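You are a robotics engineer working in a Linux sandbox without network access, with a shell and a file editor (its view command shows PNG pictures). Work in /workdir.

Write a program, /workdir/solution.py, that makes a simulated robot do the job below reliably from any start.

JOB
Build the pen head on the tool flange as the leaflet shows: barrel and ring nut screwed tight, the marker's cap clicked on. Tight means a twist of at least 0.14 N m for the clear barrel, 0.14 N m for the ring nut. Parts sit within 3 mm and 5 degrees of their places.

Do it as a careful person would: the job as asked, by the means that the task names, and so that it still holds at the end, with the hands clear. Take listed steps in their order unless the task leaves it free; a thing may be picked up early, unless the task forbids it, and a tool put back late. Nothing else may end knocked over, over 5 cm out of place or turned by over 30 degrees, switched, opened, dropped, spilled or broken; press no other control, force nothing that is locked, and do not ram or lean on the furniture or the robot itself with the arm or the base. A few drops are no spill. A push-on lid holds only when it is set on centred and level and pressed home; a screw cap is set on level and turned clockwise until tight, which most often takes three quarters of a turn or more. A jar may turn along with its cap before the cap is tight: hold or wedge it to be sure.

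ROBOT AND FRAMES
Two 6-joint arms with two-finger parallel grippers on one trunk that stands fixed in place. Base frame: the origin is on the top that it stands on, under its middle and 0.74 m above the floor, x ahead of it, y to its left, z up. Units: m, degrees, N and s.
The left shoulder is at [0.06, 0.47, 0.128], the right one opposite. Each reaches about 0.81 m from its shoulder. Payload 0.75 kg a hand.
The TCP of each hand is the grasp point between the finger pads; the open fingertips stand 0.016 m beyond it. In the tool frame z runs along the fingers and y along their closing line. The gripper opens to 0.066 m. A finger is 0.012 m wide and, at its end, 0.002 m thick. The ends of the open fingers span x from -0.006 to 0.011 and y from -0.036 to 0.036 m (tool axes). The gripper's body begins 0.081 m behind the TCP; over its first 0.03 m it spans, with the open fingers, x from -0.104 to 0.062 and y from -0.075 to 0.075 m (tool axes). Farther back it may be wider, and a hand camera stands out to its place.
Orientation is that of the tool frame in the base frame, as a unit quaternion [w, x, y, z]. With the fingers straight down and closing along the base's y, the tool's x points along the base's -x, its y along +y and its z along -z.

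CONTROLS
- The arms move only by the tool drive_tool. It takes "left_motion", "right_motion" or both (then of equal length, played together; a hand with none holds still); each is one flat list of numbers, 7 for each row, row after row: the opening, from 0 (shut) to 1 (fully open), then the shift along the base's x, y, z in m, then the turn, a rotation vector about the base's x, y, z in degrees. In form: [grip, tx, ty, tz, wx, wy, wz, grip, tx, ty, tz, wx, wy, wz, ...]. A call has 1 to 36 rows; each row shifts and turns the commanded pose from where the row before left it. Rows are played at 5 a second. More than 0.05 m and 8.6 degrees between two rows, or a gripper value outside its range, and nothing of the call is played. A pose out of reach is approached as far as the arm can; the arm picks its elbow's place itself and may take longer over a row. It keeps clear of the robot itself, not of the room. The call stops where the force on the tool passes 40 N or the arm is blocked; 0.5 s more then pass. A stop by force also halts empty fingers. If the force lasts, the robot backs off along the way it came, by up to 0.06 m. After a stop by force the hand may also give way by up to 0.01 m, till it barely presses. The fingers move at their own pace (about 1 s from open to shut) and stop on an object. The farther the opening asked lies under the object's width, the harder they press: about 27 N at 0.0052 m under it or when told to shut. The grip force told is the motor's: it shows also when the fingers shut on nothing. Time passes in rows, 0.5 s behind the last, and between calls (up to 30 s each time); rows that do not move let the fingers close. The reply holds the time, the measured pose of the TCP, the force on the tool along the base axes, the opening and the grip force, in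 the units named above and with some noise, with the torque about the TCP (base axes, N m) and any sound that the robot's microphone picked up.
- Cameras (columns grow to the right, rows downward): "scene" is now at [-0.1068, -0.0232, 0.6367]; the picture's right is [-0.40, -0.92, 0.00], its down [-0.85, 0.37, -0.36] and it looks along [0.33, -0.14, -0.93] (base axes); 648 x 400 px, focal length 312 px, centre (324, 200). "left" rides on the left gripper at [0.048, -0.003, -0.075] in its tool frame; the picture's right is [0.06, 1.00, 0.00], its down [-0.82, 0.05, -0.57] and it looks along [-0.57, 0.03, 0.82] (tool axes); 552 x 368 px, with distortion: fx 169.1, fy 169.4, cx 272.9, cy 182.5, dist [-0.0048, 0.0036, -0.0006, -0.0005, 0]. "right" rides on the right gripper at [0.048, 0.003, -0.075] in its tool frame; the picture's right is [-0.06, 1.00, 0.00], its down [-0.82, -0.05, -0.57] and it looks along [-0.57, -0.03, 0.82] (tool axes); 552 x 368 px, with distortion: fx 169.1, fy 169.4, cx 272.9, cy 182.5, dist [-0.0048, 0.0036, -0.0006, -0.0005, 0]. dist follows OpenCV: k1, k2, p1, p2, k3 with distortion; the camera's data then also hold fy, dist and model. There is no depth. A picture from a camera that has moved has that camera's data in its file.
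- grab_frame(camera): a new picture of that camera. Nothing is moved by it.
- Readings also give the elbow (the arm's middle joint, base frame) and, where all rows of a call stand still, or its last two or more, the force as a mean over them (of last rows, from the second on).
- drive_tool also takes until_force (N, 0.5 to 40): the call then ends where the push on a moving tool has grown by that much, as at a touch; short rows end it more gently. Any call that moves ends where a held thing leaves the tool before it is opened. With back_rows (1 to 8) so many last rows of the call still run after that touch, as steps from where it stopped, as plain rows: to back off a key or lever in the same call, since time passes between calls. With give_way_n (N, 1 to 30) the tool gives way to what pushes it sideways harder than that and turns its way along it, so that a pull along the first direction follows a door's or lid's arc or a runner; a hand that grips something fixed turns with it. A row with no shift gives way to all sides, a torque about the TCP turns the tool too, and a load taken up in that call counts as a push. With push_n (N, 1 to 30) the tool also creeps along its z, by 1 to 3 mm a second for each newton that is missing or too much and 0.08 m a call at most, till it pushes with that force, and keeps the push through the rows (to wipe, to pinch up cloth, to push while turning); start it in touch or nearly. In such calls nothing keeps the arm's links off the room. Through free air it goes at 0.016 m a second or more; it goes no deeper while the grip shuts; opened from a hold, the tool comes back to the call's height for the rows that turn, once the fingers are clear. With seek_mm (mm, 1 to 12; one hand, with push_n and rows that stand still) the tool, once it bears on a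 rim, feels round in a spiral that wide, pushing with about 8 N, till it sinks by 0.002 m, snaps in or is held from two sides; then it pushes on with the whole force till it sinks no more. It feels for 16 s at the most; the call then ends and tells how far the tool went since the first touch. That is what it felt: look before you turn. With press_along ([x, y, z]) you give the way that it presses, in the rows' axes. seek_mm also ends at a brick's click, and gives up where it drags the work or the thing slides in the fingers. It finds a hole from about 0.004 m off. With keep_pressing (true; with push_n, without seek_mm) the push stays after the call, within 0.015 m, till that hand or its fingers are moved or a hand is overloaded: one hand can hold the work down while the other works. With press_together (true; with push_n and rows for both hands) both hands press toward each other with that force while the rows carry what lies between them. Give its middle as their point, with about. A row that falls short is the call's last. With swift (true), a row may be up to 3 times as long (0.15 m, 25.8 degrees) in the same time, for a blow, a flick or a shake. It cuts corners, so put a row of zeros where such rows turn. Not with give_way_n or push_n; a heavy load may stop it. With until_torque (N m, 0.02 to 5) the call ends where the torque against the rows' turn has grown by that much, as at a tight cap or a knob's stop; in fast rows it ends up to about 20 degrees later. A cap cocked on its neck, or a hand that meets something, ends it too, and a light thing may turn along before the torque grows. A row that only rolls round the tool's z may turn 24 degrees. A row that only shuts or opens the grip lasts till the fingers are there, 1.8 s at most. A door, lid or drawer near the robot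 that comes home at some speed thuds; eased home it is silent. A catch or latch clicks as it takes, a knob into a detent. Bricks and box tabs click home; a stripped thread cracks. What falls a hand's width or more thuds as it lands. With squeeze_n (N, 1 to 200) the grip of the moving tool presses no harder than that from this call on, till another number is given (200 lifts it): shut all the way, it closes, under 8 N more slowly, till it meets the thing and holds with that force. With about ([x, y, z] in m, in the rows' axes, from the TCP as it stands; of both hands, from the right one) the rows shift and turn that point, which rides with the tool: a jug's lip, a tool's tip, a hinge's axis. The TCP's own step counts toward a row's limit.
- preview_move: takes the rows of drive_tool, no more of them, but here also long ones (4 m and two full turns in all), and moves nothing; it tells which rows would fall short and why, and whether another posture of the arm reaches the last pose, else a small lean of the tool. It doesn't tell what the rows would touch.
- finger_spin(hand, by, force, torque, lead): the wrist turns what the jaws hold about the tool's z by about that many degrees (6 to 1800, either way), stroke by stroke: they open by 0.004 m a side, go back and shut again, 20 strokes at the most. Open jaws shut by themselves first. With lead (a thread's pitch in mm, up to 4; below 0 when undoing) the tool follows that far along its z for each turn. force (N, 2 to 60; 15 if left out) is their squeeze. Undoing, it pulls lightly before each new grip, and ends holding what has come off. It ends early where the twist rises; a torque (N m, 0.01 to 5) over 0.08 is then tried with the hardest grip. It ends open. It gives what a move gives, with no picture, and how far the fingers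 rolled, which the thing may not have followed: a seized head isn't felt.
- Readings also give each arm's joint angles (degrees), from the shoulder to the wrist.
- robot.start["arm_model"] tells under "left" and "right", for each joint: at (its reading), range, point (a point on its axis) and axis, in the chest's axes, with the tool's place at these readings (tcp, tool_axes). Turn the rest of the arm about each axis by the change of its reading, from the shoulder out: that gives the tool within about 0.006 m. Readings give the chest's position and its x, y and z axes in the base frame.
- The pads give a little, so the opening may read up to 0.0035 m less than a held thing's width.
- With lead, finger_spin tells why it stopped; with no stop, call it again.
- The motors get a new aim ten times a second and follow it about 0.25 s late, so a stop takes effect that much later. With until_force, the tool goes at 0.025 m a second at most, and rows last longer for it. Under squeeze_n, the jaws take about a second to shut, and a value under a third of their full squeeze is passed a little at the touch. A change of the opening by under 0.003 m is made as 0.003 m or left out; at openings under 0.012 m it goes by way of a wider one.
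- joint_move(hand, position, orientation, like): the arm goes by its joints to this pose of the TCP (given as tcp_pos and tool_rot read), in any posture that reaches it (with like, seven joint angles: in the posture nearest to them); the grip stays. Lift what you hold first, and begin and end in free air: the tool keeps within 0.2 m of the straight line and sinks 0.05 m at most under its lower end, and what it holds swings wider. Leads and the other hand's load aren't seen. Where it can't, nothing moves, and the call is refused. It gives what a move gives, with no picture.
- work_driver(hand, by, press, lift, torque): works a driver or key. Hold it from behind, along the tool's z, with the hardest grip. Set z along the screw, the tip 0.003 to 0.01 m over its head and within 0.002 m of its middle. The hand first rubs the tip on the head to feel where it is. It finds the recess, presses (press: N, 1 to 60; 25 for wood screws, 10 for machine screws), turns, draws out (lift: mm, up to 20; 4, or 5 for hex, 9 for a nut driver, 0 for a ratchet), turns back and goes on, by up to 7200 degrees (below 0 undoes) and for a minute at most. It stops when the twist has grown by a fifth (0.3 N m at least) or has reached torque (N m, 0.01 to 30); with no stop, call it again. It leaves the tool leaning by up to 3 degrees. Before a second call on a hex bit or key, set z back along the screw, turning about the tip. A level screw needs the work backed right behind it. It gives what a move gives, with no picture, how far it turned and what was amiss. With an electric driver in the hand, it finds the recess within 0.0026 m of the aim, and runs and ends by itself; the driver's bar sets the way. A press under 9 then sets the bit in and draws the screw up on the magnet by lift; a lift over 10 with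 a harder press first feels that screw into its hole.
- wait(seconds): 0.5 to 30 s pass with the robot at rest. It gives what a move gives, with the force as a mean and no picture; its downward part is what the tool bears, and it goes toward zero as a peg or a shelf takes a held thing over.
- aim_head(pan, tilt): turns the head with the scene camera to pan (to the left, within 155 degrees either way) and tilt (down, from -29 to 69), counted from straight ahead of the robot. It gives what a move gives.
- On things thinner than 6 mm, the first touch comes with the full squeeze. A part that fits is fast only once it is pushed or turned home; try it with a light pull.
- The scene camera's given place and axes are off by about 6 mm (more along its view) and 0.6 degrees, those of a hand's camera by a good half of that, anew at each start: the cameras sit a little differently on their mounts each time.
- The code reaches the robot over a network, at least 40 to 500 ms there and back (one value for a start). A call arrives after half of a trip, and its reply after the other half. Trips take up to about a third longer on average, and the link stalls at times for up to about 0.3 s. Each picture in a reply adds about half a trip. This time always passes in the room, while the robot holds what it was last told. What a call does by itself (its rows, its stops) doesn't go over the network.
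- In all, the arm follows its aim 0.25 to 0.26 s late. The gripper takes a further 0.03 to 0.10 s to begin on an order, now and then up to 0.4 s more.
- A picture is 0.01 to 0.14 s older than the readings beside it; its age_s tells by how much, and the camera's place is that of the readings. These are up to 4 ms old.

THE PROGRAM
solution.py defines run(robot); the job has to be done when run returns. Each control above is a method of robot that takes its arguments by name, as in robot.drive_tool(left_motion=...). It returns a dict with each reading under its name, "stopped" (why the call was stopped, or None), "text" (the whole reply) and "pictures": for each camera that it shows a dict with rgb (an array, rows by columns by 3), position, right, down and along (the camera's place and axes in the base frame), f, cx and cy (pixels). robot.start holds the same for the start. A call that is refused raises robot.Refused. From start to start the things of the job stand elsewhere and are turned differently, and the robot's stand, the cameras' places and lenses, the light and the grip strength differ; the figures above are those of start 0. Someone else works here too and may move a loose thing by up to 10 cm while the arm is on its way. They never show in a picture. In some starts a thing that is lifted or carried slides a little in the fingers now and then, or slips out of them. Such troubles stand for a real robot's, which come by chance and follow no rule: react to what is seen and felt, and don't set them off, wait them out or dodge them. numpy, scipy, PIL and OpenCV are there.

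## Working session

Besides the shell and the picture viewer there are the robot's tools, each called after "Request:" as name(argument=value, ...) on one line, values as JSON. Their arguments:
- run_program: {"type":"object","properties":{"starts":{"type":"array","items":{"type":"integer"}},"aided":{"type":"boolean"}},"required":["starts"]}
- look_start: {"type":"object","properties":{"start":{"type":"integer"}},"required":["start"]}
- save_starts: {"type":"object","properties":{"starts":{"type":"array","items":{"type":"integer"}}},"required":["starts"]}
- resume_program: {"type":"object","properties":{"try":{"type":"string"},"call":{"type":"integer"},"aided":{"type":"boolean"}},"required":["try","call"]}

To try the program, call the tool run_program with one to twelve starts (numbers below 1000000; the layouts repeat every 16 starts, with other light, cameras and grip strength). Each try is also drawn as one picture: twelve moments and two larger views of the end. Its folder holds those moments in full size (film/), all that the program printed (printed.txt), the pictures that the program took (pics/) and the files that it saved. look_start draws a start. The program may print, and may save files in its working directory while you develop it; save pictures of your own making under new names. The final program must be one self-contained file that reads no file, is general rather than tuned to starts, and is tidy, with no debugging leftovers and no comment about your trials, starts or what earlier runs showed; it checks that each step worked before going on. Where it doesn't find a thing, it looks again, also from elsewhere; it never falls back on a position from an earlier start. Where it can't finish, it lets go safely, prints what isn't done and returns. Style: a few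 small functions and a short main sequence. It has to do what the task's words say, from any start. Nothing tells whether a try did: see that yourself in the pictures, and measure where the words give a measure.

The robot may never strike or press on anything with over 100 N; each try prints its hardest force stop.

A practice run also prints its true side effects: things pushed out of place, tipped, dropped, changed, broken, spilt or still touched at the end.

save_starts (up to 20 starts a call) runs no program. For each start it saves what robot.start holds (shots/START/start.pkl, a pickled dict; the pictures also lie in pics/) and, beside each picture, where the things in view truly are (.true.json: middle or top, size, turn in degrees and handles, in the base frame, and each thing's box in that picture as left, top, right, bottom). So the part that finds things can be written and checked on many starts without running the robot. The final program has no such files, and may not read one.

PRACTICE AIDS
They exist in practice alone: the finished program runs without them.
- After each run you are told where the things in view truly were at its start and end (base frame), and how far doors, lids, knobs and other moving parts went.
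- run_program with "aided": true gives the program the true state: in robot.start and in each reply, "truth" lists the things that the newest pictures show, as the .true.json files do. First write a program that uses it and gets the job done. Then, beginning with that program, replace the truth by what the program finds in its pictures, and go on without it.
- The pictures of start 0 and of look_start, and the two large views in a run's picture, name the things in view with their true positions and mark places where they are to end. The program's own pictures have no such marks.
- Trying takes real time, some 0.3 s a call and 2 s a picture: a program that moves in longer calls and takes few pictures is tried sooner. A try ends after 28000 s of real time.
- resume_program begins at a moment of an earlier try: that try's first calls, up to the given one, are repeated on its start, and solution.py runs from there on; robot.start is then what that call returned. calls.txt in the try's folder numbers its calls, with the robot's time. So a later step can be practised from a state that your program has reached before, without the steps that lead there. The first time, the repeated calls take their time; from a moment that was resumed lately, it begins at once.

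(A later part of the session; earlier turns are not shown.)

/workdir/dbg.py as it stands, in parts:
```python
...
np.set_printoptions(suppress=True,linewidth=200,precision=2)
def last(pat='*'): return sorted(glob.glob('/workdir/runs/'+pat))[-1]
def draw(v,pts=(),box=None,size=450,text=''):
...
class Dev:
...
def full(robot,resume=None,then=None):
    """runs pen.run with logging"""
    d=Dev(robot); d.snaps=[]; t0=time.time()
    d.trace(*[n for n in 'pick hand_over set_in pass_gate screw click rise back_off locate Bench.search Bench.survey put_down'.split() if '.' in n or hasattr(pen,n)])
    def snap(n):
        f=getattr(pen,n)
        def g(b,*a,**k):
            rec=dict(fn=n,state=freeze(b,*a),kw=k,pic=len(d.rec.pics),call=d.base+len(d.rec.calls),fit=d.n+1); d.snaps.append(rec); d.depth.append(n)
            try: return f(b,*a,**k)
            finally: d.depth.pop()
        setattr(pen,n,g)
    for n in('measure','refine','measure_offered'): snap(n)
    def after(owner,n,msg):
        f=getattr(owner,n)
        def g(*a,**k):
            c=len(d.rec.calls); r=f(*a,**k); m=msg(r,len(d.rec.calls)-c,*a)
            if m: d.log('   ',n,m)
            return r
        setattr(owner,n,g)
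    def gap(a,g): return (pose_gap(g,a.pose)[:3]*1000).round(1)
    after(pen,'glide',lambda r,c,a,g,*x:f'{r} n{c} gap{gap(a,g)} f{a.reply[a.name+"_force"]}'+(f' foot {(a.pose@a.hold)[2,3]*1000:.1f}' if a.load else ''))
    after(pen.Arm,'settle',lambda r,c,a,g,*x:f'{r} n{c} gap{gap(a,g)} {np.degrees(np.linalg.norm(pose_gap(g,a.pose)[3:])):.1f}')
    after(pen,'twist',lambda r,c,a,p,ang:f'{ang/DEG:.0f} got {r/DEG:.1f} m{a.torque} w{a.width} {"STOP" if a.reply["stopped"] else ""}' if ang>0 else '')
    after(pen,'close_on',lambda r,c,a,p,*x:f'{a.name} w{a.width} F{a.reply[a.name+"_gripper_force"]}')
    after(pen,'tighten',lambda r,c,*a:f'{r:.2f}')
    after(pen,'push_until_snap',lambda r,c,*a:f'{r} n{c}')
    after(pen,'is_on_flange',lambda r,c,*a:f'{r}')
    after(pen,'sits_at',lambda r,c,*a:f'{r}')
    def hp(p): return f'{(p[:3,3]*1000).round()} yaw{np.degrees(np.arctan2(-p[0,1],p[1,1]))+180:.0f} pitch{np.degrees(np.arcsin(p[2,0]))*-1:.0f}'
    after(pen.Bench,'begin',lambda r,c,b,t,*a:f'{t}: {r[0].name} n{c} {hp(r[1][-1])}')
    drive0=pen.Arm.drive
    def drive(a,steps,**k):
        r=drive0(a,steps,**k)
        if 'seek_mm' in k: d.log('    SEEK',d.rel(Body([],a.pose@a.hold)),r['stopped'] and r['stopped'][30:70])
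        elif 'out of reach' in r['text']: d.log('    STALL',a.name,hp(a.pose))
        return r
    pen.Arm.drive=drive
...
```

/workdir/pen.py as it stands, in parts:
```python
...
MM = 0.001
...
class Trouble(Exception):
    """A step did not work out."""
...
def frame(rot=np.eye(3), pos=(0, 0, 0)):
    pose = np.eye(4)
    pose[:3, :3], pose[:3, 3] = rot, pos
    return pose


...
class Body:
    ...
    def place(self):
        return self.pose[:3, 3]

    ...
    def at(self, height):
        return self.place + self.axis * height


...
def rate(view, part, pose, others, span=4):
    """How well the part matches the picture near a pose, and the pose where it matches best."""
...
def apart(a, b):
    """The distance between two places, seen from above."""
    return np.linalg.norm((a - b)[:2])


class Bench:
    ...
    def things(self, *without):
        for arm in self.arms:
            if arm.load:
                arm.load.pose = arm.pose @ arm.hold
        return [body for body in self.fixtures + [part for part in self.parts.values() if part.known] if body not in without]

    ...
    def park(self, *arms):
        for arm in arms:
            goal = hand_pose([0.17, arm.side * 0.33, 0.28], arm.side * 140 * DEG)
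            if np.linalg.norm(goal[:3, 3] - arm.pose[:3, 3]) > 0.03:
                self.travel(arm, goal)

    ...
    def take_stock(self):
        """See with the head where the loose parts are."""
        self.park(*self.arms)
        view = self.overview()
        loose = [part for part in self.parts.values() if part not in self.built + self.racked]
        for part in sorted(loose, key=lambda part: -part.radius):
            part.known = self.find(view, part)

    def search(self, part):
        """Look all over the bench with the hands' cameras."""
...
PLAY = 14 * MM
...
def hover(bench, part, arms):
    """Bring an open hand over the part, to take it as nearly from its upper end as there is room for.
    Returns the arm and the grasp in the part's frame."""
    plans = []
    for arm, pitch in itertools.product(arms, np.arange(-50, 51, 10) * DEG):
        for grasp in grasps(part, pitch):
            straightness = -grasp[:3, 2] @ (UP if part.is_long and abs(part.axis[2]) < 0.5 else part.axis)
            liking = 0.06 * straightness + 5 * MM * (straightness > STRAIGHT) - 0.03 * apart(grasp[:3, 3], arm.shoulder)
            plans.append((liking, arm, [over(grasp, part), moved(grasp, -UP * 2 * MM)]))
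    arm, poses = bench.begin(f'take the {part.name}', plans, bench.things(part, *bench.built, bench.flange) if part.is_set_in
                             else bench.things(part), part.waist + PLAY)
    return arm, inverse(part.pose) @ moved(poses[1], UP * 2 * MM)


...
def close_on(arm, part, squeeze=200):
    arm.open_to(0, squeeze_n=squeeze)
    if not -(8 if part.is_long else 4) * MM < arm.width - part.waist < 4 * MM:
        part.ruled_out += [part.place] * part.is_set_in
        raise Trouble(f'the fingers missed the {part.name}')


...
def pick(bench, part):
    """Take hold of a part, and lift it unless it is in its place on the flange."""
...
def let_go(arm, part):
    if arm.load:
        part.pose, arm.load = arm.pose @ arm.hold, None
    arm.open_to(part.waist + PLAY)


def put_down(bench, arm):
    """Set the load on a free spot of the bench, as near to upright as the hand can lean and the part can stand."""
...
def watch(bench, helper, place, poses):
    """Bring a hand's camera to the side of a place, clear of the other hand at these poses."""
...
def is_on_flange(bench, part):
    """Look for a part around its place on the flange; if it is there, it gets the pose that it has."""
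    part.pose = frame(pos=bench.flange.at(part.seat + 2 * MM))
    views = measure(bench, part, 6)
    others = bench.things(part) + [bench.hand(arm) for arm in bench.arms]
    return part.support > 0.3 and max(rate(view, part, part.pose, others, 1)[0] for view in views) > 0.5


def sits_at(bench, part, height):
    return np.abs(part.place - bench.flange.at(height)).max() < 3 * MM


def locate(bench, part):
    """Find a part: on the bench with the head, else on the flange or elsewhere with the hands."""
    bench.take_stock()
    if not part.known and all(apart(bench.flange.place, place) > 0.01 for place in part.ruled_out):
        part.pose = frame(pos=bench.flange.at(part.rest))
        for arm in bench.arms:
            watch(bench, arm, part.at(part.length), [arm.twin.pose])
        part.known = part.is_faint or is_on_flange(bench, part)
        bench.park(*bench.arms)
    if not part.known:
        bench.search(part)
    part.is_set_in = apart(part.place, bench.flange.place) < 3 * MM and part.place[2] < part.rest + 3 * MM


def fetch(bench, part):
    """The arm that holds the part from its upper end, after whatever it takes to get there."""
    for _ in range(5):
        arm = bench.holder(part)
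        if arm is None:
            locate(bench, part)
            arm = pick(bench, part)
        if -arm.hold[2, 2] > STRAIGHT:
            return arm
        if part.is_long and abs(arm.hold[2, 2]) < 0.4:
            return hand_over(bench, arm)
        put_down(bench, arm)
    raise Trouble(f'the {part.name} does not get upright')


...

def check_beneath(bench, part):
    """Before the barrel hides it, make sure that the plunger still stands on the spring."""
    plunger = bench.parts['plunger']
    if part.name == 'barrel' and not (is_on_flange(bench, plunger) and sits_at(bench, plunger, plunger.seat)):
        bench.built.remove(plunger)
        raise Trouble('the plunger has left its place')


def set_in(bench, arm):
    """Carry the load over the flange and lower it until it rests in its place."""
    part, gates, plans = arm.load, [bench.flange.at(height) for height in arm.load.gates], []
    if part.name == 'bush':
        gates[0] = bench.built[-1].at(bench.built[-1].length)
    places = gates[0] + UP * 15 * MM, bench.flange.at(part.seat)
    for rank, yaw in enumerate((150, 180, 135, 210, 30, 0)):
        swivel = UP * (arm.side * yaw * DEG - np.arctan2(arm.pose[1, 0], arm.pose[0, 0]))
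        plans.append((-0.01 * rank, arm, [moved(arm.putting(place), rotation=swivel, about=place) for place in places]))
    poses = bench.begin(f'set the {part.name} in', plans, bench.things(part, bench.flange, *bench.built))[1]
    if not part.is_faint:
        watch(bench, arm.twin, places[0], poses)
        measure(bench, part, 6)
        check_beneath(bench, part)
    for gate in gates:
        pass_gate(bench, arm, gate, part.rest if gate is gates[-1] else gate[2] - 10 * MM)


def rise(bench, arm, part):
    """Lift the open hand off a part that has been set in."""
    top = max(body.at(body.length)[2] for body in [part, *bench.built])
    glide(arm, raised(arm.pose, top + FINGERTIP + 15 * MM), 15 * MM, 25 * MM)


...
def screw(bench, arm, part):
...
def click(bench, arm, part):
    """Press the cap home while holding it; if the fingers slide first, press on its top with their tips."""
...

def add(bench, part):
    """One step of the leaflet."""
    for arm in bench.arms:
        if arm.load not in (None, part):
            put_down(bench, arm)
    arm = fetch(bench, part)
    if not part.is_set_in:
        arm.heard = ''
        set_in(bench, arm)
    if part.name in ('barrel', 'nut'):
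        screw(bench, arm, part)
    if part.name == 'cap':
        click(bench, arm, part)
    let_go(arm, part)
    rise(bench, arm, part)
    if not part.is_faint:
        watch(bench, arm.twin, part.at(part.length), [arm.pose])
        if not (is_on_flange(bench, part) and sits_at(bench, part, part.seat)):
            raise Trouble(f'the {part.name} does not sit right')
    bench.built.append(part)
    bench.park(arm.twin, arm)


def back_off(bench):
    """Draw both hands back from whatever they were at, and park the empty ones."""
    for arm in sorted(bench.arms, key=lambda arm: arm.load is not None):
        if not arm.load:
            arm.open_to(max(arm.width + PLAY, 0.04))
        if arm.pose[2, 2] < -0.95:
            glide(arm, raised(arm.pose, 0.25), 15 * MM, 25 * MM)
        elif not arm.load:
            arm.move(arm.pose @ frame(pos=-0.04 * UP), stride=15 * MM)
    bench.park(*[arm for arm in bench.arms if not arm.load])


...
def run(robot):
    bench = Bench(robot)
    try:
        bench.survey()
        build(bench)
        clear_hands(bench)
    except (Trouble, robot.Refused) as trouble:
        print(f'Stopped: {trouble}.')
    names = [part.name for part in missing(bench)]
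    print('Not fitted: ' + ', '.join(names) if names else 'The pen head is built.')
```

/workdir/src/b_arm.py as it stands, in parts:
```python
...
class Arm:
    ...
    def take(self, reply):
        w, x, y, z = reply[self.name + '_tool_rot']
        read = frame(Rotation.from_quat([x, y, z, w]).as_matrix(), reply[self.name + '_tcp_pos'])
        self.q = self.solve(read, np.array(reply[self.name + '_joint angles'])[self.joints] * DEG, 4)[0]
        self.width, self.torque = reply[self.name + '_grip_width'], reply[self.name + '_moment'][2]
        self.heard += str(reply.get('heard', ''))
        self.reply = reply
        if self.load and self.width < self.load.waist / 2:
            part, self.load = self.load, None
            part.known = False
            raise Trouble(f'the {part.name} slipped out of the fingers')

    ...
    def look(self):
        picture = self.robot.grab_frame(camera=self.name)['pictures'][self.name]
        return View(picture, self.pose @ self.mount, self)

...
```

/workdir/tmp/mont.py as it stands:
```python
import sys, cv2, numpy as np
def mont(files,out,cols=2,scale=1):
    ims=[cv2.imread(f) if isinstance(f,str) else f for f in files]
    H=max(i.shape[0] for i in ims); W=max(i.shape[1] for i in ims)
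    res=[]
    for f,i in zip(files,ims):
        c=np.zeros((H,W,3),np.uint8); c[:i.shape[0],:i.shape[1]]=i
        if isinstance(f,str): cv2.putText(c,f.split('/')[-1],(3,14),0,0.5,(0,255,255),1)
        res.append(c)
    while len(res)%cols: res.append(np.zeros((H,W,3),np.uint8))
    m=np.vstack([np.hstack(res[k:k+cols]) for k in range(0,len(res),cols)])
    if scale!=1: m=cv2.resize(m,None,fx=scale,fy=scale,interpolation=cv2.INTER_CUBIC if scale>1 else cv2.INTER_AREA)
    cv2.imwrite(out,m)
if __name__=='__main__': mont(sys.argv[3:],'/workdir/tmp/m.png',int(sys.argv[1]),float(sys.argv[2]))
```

```bash
cd /workdir; cat > tmp/ed.py <<'E'
def sub(f,a,b):
    f='/workdir/'+f; s=open(f).read(); assert s.count(a)==1,(f,a,s.count(a)); open(f,'w').write(s.replace(a,b))
def between(f,a,b,new):
    f='/workdir/'+f; s=open(f).read(); i=s.index(a); j=s.index(b,i) if b else len(s); open(f,'w').write(s[:i]+new+s[j:])
E
python - <<'E'
import sys; sys.path.insert(0,'tmp')
from ed import *
f='src/h_build.py'
sub(f,"return part.support > 0.3 and max(rate(view, part, part.pose, others, 1)[0] for view in views) > 0.5","return part.support + max(rate(view, part, part.pose, others, 1)[0] for view in views) > 1.1")
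between(f,"def locate(","def fetch(",'''def locate(bench, part):
    """Find a part: on the flange if it was last there, else on the bench with the head, else with the hands."""
    part.known = False
    if apart(part.place, bench.flange.place) < 0.015:
        part.pose = frame(pos=bench.flange.at(part.rest))
        if not part.is_faint:
            for arm in bench.arms:
                watch(bench, arm, part.at(part.length), [arm.twin.pose])
        part.known = part.is_faint or is_on_flange(bench, part)
    bench.park(*bench.arms)
    part.is_set_in = part.known and apart(part.place, bench.flange.place) < 3 * MM and part.place[2] < part.rest + 3 * MM
    if not part.known:
        bench.take_stock()
    if not part.known:
        bench.search(part)


''')
sub(f,"""    part.known = False
    if apart(""","""    part.known = part in bench.racked
    if apart(""")
sub(f,"""    if not part.known:
        bench.take_stock()
""","""    if not part.known or part in bench.racked:
        bench.take_stock()
""")
between(f,"def check_beneath(","def set_in(",'''def check_plunger(bench, view):
    """Before the barrel hides it, make sure that the plunger still stands on the spring."""
    plunger = bench.parts['plunger']
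    if rate(view, plunger, plunger.pose, bench.things(plunger), 2)[0] < 0.5:
        bench.built.remove(plunger)
        raise Trouble('the plunger has left its place')


''')
sub(f,"        check_beneath(bench, part)\n","    if part.name == 'barrel':\n        check_plunger(bench, arm.twin.look())\n")
between(f,"def add(","def back_off(",'''def inspect(bench, arm, part):
    """Make sure by eye that a part which has been let go sits in its place."""
    watch(bench, arm.twin, part.at(part.length), [arm.pose])
    if not is_on_flange(bench, part):
        raise Trouble(f'the {part.name} is not on the flange')
    error = part.place - bench.flange.at(part.seat)
    if part.name == 'plunger' and error[2] < -5 * MM:
        bench.built.pop().pose = frame()
        bench.park(arm.twin, arm)
        pick(bench, part)
        raise Trouble('the spring is not under the plunger')
    if np.linalg.norm(error[:2]) > 3 * MM or not -4 * MM < error[2] < 2 * MM:
        raise Trouble(f'the {part.name} does not sit right')


def add(bench, part):
    """One step of the leaflet."""
    for arm in bench.arms:
        if arm.load not in (None, part):
            put_down(bench, arm)
    arm = fetch(bench, part)
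    if not part.is_set_in:
        arm.heard = ''
        set_in(bench, arm)
    if part.name in ('barrel', 'nut'):
        screw(bench, arm, part)
    if part.name == 'cap':
        click(bench, arm, part)
    let_go(arm, part)
    rise(bench, arm, part)
    if not part.is_faint:
        inspect(bench, arm, part)
    bench.built.append(part)
    bench.park(arm.twin, arm)


''')
between(f,"def sits_at(","def locate(","")
f='src/g_hands.py'
sub(f,"""plans, bench.things(part, *bench.built, bench.flange) if part.is_set_in
                             else bench.things(part), part.waist + PLAY)""","plans, bench.things(part), part.waist + PLAY)")
sub(f,"        part.ruled_out += [part.place] * part.is_set_in\n","        part.pose = frame() if part.is_faint else part.pose\n")
sub('src/b_arm.py',"            part.known = False\n","            part.pose, part.known = self.pose @ self.hold, False\n")
sub('dbg.py',"    after(pen,'sits_at',lambda r,c,*a:f'{r}')\n","")
sub('dbg.py',"put_down'.split","put_down inspect'.split")
E
sh build.sh; python -m pyflakes pen.py 2>/dev/null; cat > solution.py <<'E'
import sys; sys.path[:0]=['/workdir','/workdir/tmp']
import dbg
def run(robot): dbg.full(robot)
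E
cat > tmp/sum.py <<'E'
import sys,glob,re,pickle
# sum.py RUNGLOB : one-line verdicts and notable events
for d in sorted(glob.glob('/workdir/runs/'+sys.argv[1]),key=lambda d:(d.split('_start')[0],int(d.split('start')[1]))):
    T=open(d+'/out.txt').read().split('\n')
    ev=[re.sub(r'\s+',' ',l)[:110] for l in T if re.search(r'PRINT|CRASH|Error|STALL|FAILED|EVENT(?!.*snap)|put_down |search',l) and 'TROUBLE' not in l and 'it sank' not in l and 'is built' not in l]
    part=''; seeks=[]
    for l in T:
        m=re.search(r'MARK pre_([a-z]+)',l); part=m[1] if m else part
        if 'SEEK' in l: seeks.append(part[:3])
    print(d.split('/')[-1],'BUILT' if any('is built' in l for l in T) else 'NOT BUILT',T[-2][:40],'seeks',*seeks,'tight',*[l.split()[-1] for l in T if ' tighten ' in l])
    for e in ev[:int(sys.argv[2]) if sys.argv[2:] else 8]: print('     ',e)
E
```

```text
(no output)
```

Request:
run_program(starts=[9,1], aided=true)

```text
start 9: the program ran to its end; ended at 1502 s after 1376 calls; force stops 1, the hardest at 40 N; side effects: none; picture: runs/026_start9/film.png
truly, at the start (base frame, m): long spring middle [0.135, 0.184, 0.012], turned -130.0 degrees; brass plunger middle [0.088, 0.107, 0.012], turned 111.0 degrees; purple ink marker middle [0.147, -0.2, 0.068], turned -90.0 degrees; guide bush middle [0.158, 0.081, 0.008], turned 36.0 degrees; clear barrel middle [0.088, -0.15, 0.017], turned -65.0 degrees; ring nut middle [0.108, -0.358, 0.01], turned 6.0 degrees; purple marker cap middle [0.148, -0.26, 0.057], turned -90.0 degrees; leaflet middle [0.348, -0.01, 0.133], turned -89.0 degrees
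truly, at the end (base frame, m): long spring middle [0.118, -0.029, 0.044], turned -91.0 degrees; brass plunger middle [0.117, -0.029, 0.068], turned 128.0 degrees; purple ink marker middle [0.117, -0.03, 0.126], turned -133.0 degrees; clear barrel middle [0.117, -0.03, 0.072], turned 6.0 degrees; ring nut middle [0.117, -0.03, 0.125], turned -66.0 degrees; purple marker cap middle [0.118, -0.03, 0.179], turned -90.0 degrees; leaflet middle [0.348, -0.01, 0.133], turned -89.0 degrees; light switch rocker middle [0.435, -0.63, 0.403], turned to 7.0 degrees (shut -7.0, open 7.0)
truly, parts that move: light switch rocker turns from -7 (shut) to 7 (open) degrees: 7 at the start, 7 to 7 on the way, 7 at the end
Setback: the bush slipped out of the fingers.
Setback: the fingers were stopped above the nut.
Setback: the fingers were stopped above the nut.
Setback: the fingers were stopped above the nut.
Setback: the fingers were stopped above the nut.
Setback: the fingers were stopped above the nut.
Setback: the nut does not go in.
Setback: the right hand was stopped on its way.
The pen head is built.

start 1: the program ran to its end; ended at 1723 s after 1113 calls; force stops 0; side effects: none; picture: runs/026_start1/film.png
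truly, at the start (base frame, m): long spring middle [0.079, -0.071, 0.012], turned -80.0 degrees; brass plunger middle [0.139, 0.134, 0.012], turned 120.0 degrees; purple ink marker middle [0.147, -0.15, 0.068], turned -90.0 degrees; guide bush middle [0.005, -0.121, 0.008], turned 152.0 degrees; clear barrel middle [0.18, -0.063, 0.017], turned 93.0 degrees; ring nut middle [0.181, -0.323, 0.01], turned 21.0 degrees; purple marker cap middle [0.148, -0.21, 0.057], turned -90.0 degrees
truly, at the end (base frame, m): long spring middle [0.117, 0.02, 0.044], turned 140.0 degrees; brass plunger middle [0.117, 0.021, 0.068], turned -176.0 degrees; purple ink marker middle [0.117, 0.02, 0.126], turned -131.0 degrees; clear barrel middle [0.117, 0.02, 0.072], turned 99.0 degrees; ring nut middle [0.117, 0.02, 0.125], turned 2.0 degrees; purple marker cap middle [0.118, 0.02, 0.179], turned -89.0 degrees; leaflet middle [0.345, 0.057, 0.133], turned -91.0 degrees; light switch rocker middle [0.435, -0.58, 0.403], turned to 7.0 degrees (shut -7.0, open 7.0)
truly, parts that move: light switch rocker turns from -7 (shut) to 7 (open) degrees: 7 at the start, 7 to 7 on the way, 7 at the end
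Setback: the plunger slipped out of the fingers.
Setback: the plunger slipped out of the fingers.
Setback: the plunger is not where it was seen.
Setback: the fingers were stopped above the plunger.
Setback: the fingers were stopped above the plunger.
Setback: the fingers were stopped above the plunger.
Setback: the fingers were stopped above the plunger.
Setback: the fingers were stopped above the plunger.
Setback: the plunger slipped out of the fingers.
The pen head is built.
```

```bash
cd /workdir; python tmp/sum.py '026_*'; grep -h "begin" runs/026_start9/out.txt | cut -c1-120 | tail -22
```

```text
026_start1 BUILT [1113] END real 664s cpu 118s seeks tight 0.46 0.38
      [109] PRINT Setback: the plunger slipped out of the fingers.
      [147] put_down left
      [191] put_down left
      [193] PRINT Setback: the plunger slipped out of the fingers.
      [204] PRINT Setback: the plunger is not where it was seen.
      [227] STALL left [ 47. 261. 28.] yaw39 pitch37
      [228] STALL left [ 46. 261. 27.] yaw38 pitch37
      [229] PRINT Setback: the fingers were stopped above the plunger.
026_start9 BUILT [1376] END real 717s cpu 138s seeks nut tight 0.34 0.46
      [437] PRINT Setback: the bush slipped out of the fingers.
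      [638] STALL right [ 117. -352. 31.] yaw250 pitch-10
      [639] STALL right [ 117. -352. 31.] yaw250 pitch-10
      [640] STALL right [ 117. -352. 30.] yaw250 pitch-10
      [641] PRINT Setback: the fingers were stopped above the nut.
      [703] STALL right [ 116. -353. 31.] yaw250 pitch-10
      [704] STALL right [ 116. -353. 31.] yaw250 pitch-10
      [705] PRINT Setback: the fingers were stopped above the nut.
[695]     begin take the nut: right n14 [ 118. -352.   25.] yaw250 pitch-10
[744]     begin take the nut: right n17 [ 120. -354.   25.] yaw250 pitch-10
[759]     begin take the nut: right n14 [ 118. -352.   25.] yaw250 pitch-10
[809]     begin take the nut: right n17 [ 120. -354.   25.] yaw250 pitch-10
[824]     begin take the nut: right n14 [ 118. -352.   25.] yaw250 pitch-10
[874]     begin take the nut: right n17 [ 120. -354.   25.] yaw250 pitch-10
[889]     begin take the nut: right n14 [ 118. -352.   25.] yaw250 pitch-10
[938]     begin take the nut: right n19 [ 120. -354.   25.] yaw250 pitch-10
[952]     begin take the nut: right n13 [ 118. -352.   25.] yaw250 pitch-10
[968]     begin set the nut in: right n2 [131. -25. 141.] yaw210 pitch-10
[971]     begin watch: left n2 [126.  83. 265.] yaw90 pitch35
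[1130]     begin put the nut down: right n4 [   6. -260.   29.] yaw0 pitch-50
[1149]     begin take the nut: right n2 [ -30. -264.   24.] yaw300 pitch-0
[1152]     begin take the nut: right n2 [ -32. -260.   23.] yaw300 pitch-0
[1169]     begin set the nut in: right n5 [128. -26. 140.] yaw210 pitch0
[1172]     begin watch: left n2 [126.  83. 265.] yaw90 pitch35
[1293]     begin watch: left n2 [126.  83. 225.] yaw90 pitch35
[1307]     begin take the cap: right n2 [ 159. -257.   73.] yaw210 pitch-0
[1309]     begin take the cap: right n1 [ 157. -258.   73.] yaw210 pitch-0
[1329]     begin set the cap in: right n5 [128. -26. 197.] yaw210 pitch0
[1332]     begin watch: left n2 [126.  83. 265.] yaw90 pitch35
[1368]     begin watch: left n2 [126.  83. 260.] yaw90 pitch35
```

```bash
cd /workdir; sed -n '/MARK pre_plunger$/,/MARK pre_barrel/p' runs/026_start1/out.txt | grep -v -E "settle True|find (nut|bush|barrel)|TROUBLE|MARK|back_off|locate|glide True" | cut -c1-135 | awk -F'[][]' '$2<262 || $2>385' | head -90
```

```text
[89]     find plunger [ 23.8 115.8  -0. ] ax[0. 0.] T[ 21.7 114.   -0.1] t0
[89] pick  plunger
[93]     begin take the plunger: left n2 [151. 134.  27.] yaw110 pitch-0
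[94]   fit3 plunger s0.65 [ 22.2 115.   -0.6] ax[-0.  0.] T[ 21.7 114.   -0. ] t0
[96]     begin take the plunger: left n2 [149. 133.  26.] yaw110 pitch-0
[98]   fit4 plunger s0.70 [ 22.2 114.9  -0.8] ax[-0.  0.] T[ 21.7 114.   -0. ] t0
[103]     close_on left w0.0195 F33.0
[107] set_in  left
[109] PRINT Setback: the plunger slipped out of the fingers.
[122]     find plunger [-68.3  43.2  10.4] ax[-53.8 -19.6] T[-67.   42.1  11. ] t90
[122] pick  plunger
[126]     begin take the plunger: left n2 [53. 61. 19.] yaw200 pitch-20
[127]   fit5 plunger s1.00 [-68.4  44.9   7.6] ax[-51.9 -24.2] T[-67.4  43.1  11.3] t90
[129]     begin take the plunger: left n2 [53. 62. 17.] yaw205 pitch-20
[133]   fit6 plunger s1.00 [-68.5  44.8   7.9] ax[-51.7 -24.6] T[-67.4  43.2  11.3] t90
[142]     close_on left w0.0196 F32.9
[147] put_down  left
[149]     begin put the plunger down: left n2 [128. 260.  21.] yaw180 pitch-22
[165]     find plunger [  7.4 238.1  10.4] ax[-57.3   0. ] T[  5.8 236.   11. ] t90
[165] pick  plunger
[169]     begin take the plunger: left n2 [116. 258.  19.] yaw180 pitch40
[170]   fit7 plunger s0.92 [  7.4 234.7   9.6] ax[-57.   -0.1] T[  5.7 236.    9.8] t90
[172]     begin take the plunger: left n2 [116. 255.  19.] yaw180 pitch40
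[175]   fit8 plunger s0.81 [  4.5 234.6  10.8] ax[-56.7  -0.6] T[  5.6 236.1   9.2] t90
[187]     close_on left w0.0196 F33.4
[191] put_down  left
[193] PRINT Setback: the plunger slipped out of the fingers.
[199]     find plunger [  2.6 282.8  10.4] ax[-43.9 -36.8] T[ -0.1 279.7  11. ] t90
[199] pick  plunger
[203]     begin take the plunger: left n2 [115. 291.  19.] yaw220 pitch40
[204] PRINT Setback: the plunger is not where it was seen.
[210]     find plunger [-72.4 247.8  10.4] ax[-43.9 -36.8] T[-74.1 244.7  11. ] t90
[210] pick  plunger
[214]     begin take the plunger: left n2 [ 40. 256.  19.] yaw220 pitch40
[215]   fit9 plunger s1.00 [-90.8 229.7   9.2] ax[44.8 35.7] T[-92.7 229.5  10.9] t90
[218]     begin take the plunger: left n3 [ 50. 261.  19.] yaw39 pitch40
[221]   fit10 plunger s0.88 [-94.3 230.2   8.4] ax[44.7 35.7] T[-92.7 229.5  10.4] t90
[227]     STALL left [ 47. 261.  28.] yaw39 pitch37
[228]     STALL left [ 46. 261.  27.] yaw38 pitch37
[229]     glide False n6 gap[  1.2  -2.2 -10.4] f[-0.6, -2.1, -2.1]
[229] PRINT Setback: the fingers were stopped above the plunger.
[235]     find plunger [-72.4 247.8  10.4] ax[-43.9 -36.8] T[-74.1 244.7  11. ] t90
[235] pick  plunger
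[239]     begin take the plunger: left n2 [ 40. 256.  19.] yaw220 pitch40
[240]   fit11 plunger s1.00 [-91.  229.5   9.3] ax[44.9 35.6] T[-92.7 229.5  11. ] t90
[245]     begin take the plunger: left n5 [ 50. 261.  19.] yaw38 pitch40
[249]   fit12 plunger s0.87 [-94.1 230.2   8.4] ax[44.7 35.7] T[-92.7 229.5  10.3] t90
[254]     STALL left [ 47. 260.  26.] yaw39 pitch37
[255]     STALL left [ 46. 261.  26.] yaw39 pitch37
[256]     STALL left [ 46. 261.  26.] yaw39 pitch37
[257]     glide False n7 gap[ 1.6 -2.7 -9.3] f[0.7, 0.4, -3.3]
[257] PRINT Setback: the fingers were stopped above the plunger.
[386]     begin take the plunger: left n2 [165. 141.  19.] yaw180 pitch40
[387]   fit21 plunger s0.93 [ 56.2 119.3   9. ] ax[-57.1   0.9] T[ 54.7 120.8   8.9] t90
[389]     begin take the plunger: left n2 [165. 139.  19.] yaw179 pitch40
[391]   fit22 plunger s0.79 [ 52.8 119.3  10.8] ax[-56.7   0.5] T[ 54.6 120.9   8.2] t90
[393]     begin take the plunger: left n2 [161. 139.  21.] yaw179 pitch40
[397]   fit23 plunger s0.79 [ 52.2 118.9  11.1] ax[-56.6   0.5] T[ 54.6 120.9   8.2] t90
[405]     close_on left w0.0193 F33.4
[409] put_down  left
[411]     begin put the plunger down: left n2 [  7. 260.  20.] yaw0 pitch-41
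[422]     glide False n11 gap[-0.1  1.3 -2. ] f[-0.7, 5.9, 12.2] foot -0.0
[431]     find plunger [-106.9  243.4   -0. ] ax[0. 0.] T[-107.3  240.    -0.1] t0
[431] pick  plunger
[435]     begin take the plunger: left n2 [ 19. 261.  27.] yaw80 pitch-0
[436]   fit24 plunger s0.59 [-106.7  240.1   -0.3] ax[-0.  0.] T[-107.3  240.    -0. ] t0
[438]     begin take the plunger: left n2 [ 20. 258.  27.] yaw80 pitch-0
[441]   fit25 plunger s0.62 [-107.   239.5   -0.2] ax[0. 0.] T[-107.3  240.    -0. ] t0
[447]     close_on left w0.0198 F32.3
[451] set_in  left
[453] PRINT Setback: the plunger slipped out of the fingers.
[469]     find plunger [-94.5 159.9  10.4] ax[ -9.9 -56.4] T[-95.2 154.9  11. ] t90
[469] pick  plunger
[479]     begin take the plunger: left n8 [ 30. 166.  20.] yaw80 pitch-0
[480]   fit26 plunger s0.94 [-86.4 140.3   7.4] ax[-54.8  16.1] T[-85.8 139.6  10. ] t90
[484]     begin take the plunger: left n4 [ 23. 165.  19.] yaw164 pitch40
[487]   fit27 plunger s0.82 [-87.2 140.4  10.6] ax[-55.6  12.3] T[-85.6 140.4   9.6] t90
[489]     begin take the plunger: left n2 [ 22. 164.  20.] yaw168 pitch40
[491]   fit28 plunger s0.84 [-87.4 140.   10.7] ax[-55.6  12. ] T[-85.6 140.5   9.5] t90
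[501]     close_on left w0.0195 F32.7
[505] put_down  left
[507]     begin put the plunger down: left n2 [  7. 260.  19.] yaw0 pitch-43
[518]     glide False n11 gap[-0.5  1.1 -2.1] f[-3.5, 0.3, 15.4] foot 0.2
[527]     find plunger [-108.9  243.4   -0. ] ax[0. 0.] T[-109.3  240.    -0.1] t0
[527] pick  plunger
[531]     begin take the plunger: left n2 [ 17. 261.  27.] yaw80 pitch-0
[532]   fit29 plunger s0.58 [-108.5  240.4   -0.1] ax[-0.  0.] T[-109.3  240.    -0. ] t0
[534]     begin take the plunger: left n2 [ 18. 258.  27.] yaw80 pitch-0
[537]   fit30 plunger s0.61 [-108.7  240.3   -0.5] ax[-0.  0.] T[-109.3  240.    -0. ] t0
[543]     close_on left w0.0199 F33.4
```

```bash
cd /workdir; cat runs/026_start9/out.txt | grep -v -E "find (bush|barrel)|TROUBLE|MARK|back_off|locate|glide True" | cut -c1-135 | awk -F'[][]' '($2>=425 && $2<=445)||($2>=610 && $2<=641) || ($2>=952 && $2<=1020) || ($2>=1085 && $2<=1150)' | awk '!/fit[0-9]*[02468] nut.*flange/'
```

```text
[428]     settle True n1 gap[-0.1  0.7  0.4] 0.2
[429]     close_on left w0.0272 F32.7
[433] set_in  left
[437] PRINT Setback: the bush slipped out of the fingers.
[614]     begin take the nut: right n131 [ 118. -349.   25.] yaw270 pitch-30
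[615]   fit44 nut s0.69 [ -10.6 -328.5    0.4] ax[-0.  0.] T[  -9.3 -328.    -0. ] t0
[629]     begin take the nut: right n14 [ 117. -351.   25.] yaw250 pitch-10
[634]     settle True n5 gap[-0.1  0.4  1.3] 0.5
[635]   fit45 nut s0.64 [ -10.5 -329.5   -0. ] ax[-0. -0.] T[  -9.3 -328.    -0. ] t0
[635]     settle True n0 gap[ 0.1 -0.6 -1.2] 0.5
[638]     STALL right [ 117. -352.   31.] yaw250 pitch-10
[639]     STALL right [ 117. -352.   31.] yaw250 pitch-10
[640]     STALL right [ 117. -352.   30.] yaw250 pitch-10
[641]     glide False n6 gap[ 2.7  4.8 -7.7] f[-0.2, -0.6, -2.4]
[641] PRINT Setback: the fingers were stopped above the nut.
[952]     begin take the nut: right n13 [ 118. -352.   25.] yaw250 pitch-10
[953]     settle True n1 gap[ 0.7  0.8 -0.5] 0.5
[954]   fit55 nut s0.58 [ -10.6 -329.2    0.2] ax[-0. -0.] T[  -9.3 -328.    -0. ] t0
[958]     settle True n4 gap[-0.6 -0.4 -0.6] 0.3
[961]     settle True n0 gap[ 0.  -0.2 -0.1] 0.1
[962]     close_on right w0.0391 F33.5
[966] set_in  right
[968]     begin set the nut in: right n2 [131. -25. 141.] yaw210 pitch-10
[971]     begin watch: left n2 [126.  83. 265.] yaw90 pitch35
[973]   fit57 nut s0.65 [  8.1   6.1 201.6] ax[-18.9  -8.3] T[  9.    7.5 203.6] t33 flange s0.96
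[973] pass_gate  right  
[975]     glide False n2 gap[ -6.8   3.5 -14.9] f[-3.1, -8.7, -3.6] foot 209.7
[983]     settle False n8 gap[-0.1 -0.1  1.8] 0.6
[985]   fit59 nut s0.72 [  1.4   1.6 192.9] ax[-6.7 -6.8] T[  2.9   2.2 194.1] t12 flange s0.90
[989]     STALL right [134. -31. 210.] yaw212 pitch-35
[990]     STALL right [134. -31. 210.] yaw211 pitch-36
[991]     STALL right [134. -31. 208.] yaw211 pitch-36
[992]     STALL right [134. -31. 208.] yaw211 pitch-36
[993]     STALL right [134. -31. 208.] yaw211 pitch-36
[993]     settle False n8 gap[ 2.  10.4  8.3] 4.7
[995]   fit61 nut s0.73 [ -0.5  -8.6 185. ] ax[-3.3 -3.2] T[  0.3  -7.4 186. ] t7 flange s0.96
[996]     STALL right [134. -31. 208.] yaw211 pitch-36
[997]     STALL right [133. -32. 209.] yaw211 pitch-36
[998]     STALL right [133. -32. 209.] yaw211 pitch-37
[999]     STALL right [133. -32. 209.] yaw211 pitch-37
[1000]     STALL right [133. -33. 208.] yaw211 pitch-37
[1001]     STALL right [133. -33. 208.] yaw211 pitch-37
[1002]     STALL right [133. -33. 208.] yaw211 pitch-37
[1003]     STALL right [133. -33. 208.] yaw211 pitch-37
[1003]     settle False n8 gap[ 2.9 11.7  7.9] 4.0
[1005]   fit63 nut s0.72 [ -2.2 -10.5 185.2] ax[-1.6 -3.1] T[ -1.   -9.5 187. ] t7 flange s0.97
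[1006]     STALL right [132. -33. 207.] yaw211 pitch-37
[1007]     STALL right [132. -33. 206.] yaw211 pitch-37
[1008]     STALL right [131. -33. 206.] yaw211 pitch-38
[1009]     STALL right [132. -33. 206.] yaw211 pitch-38
[1009]     glide False n4 gap[ 3.9 12.  -8. ] f[0.8, 1.3, 1.1] foot 183.5
[1010]     SEEK [-11.6  -7.2 168.1] ax[-1.6 -3.2] None
[1011]     STALL right [127. -26. 191.] yaw212 pitch-40
[1012]     STALL right [127. -26. 191.] yaw211 pitch-40
[1013]     STALL right [127. -25. 191.] yaw211 pitch-40
[1014]     STALL right [128. -25. 191.] yaw211 pitch-40
[1014]     settle False n4 gap[7.9 3.4 0.4] 0.9
[1015]     STALL right [128. -25. 191.] yaw211 pitch-40
[1016]     glide False n2 gap[ 7.2  2.7 28.2] f[-2.3, -1.2, 15.7] foot 166.6
[1017]     STALL right [129. -24. 189.] yaw211 pitch-40
[1018]     STALL right [129. -25. 189.] yaw211 pitch-40
[1019]     STALL right [129. -25. 189.] yaw210 pitch-40
[1020]     STALL right [129. -25. 189.] yaw210 pitch-40
[1085]     STALL right [132. -45. 182.] yaw208 pitch-50
[1086]     glide False n2 gap[ 3.6 20.8 34.9] f[2.1, 19.3, 20.6] foot 159.2
[1087]     STALL right [132. -45. 181.] yaw208 pitch-51
[1088]     STALL right [132. -45. 181.] yaw208 pitch-51
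[1089]     STALL right [132. -45. 181.] yaw208 pitch-51
[1090]     STALL right [132. -45. 182.] yaw208 pitch-51
[1091]     STALL right [132. -45. 181.] yaw208 pitch-51
[1092]     STALL right [132. -45. 181.] yaw208 pitch-51
[1093]     STALL right [132. -45. 181.] yaw208 pitch-51
[1094]     STALL right [131. -45. 181.] yaw208 pitch-52
[1094]     settle False n8 gap[ 3.8 21.1 34.4] 5.4
[1096]   fit77 nut s0.28 [ -1.  -20.  158.3] ax[-9. -5.] T[  1.3 -18.1 168.1] t37 flange s0.93
[1097]     STALL right [131. -45. 181.] yaw208 pitch-52
[1098]     STALL right [131. -45. 181.] yaw208 pitch-52
[1099]     STALL right [131. -45. 181.] yaw208 pitch-52
[1100]     STALL right [131. -45. 181.] yaw207 pitch-52
[1101]     STALL right [131. -45. 181.] yaw207 pitch-52
[1102]     STALL right [131. -45. 181.] yaw207 pitch-52
[1103]     STALL right [131. -45. 181.] yaw207 pitch-52
[1104]     STALL right [131. -45. 181.] yaw207 pitch-52
[1104]     settle False n8 gap[ 4.6 22.3 36. ] 5.1
[1106]   fit79 nut s0.33 [ -1.6 -20.2 158.5] ax[-9.1 -4.6] T[  1.3 -18.2 168.1] t36 flange s0.94
[1107]     STALL right [131. -45. 181.] yaw207 pitch-52
[1108]     STALL right [131. -45. 181.] yaw207 pitch-52
[1109]     STALL right [131. -45. 182.] yaw207 pitch-52
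[1110]     STALL right [131. -45. 182.] yaw207 pitch-52
[1111]     STALL right [131. -45. 182.] yaw207 pitch-52
[1112]     STALL right [131. -45. 182.] yaw207 pitch-52
[1113]     STALL right [131. -46. 182.] yaw207 pitch-53
[1114]     STALL right [131. -46. 182.] yaw206 pitch-53
[1114]     settle False n8 gap[ 4.9 22.4 36. ] 4.5
[1116]   fit81 nut s0.31 [ -2.2 -20.5 158.5] ax[-8.9 -4.4] T[  0.3 -18.2 168.1] t36 flange s0.92
[1117]     STALL right [131. -46. 182.] yaw206 pitch-53
[1118]     STALL right [130. -46. 182.] yaw206 pitch-53
[1119]     glide False n3 gap[ 5.3 22.4 18.8] f[4.8, 22.9, 14.1] foot 156.5
[1119] PRINT Setback: the nut does not go in.
[1123] put_down  right
[1125]     drive right EVENT  stopped in row 4 (right hand): the force on the tool passed its limit at 40 N (the readings are from afte
[1125] PRINT Setback: the right hand was stopped on its way.
[1126] put_down  right
[1130]     begin put the nut down: right n4 [   6. -260.   29.] yaw0 pitch-50
[1145]     find nut [-155.3 -238.7    0.1] ax[0. 0.] T[-154.3 -235.    -0.1] t0
[1145] pick  nut
[1149]     begin take the nut: right n2 [ -30. -264.   24.] yaw300 pitch-0
[1150]   fit82 nut s0.74 [-157.2 -234.2   -0.6] ax[ 0. -0.] T[-154.3 -235.    -0. ] t0
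```

```bash
cd /workdir; wc -l src/*.py dbg.py; cat build.sh
```

```text
   90 src/a_base.py
  187 src/b_arm.py
   48 src/c_shapes.py
  248 src/d_vision.py
   93 src/d_zparts.py
   49 src/e_calib.py
  178 src/f_bench.py
  218 src/g_hands.py
  300 src/h_build.py
  176 dbg.py
 1587 total
cd /workdir; cat src/*.py > pen.py
```

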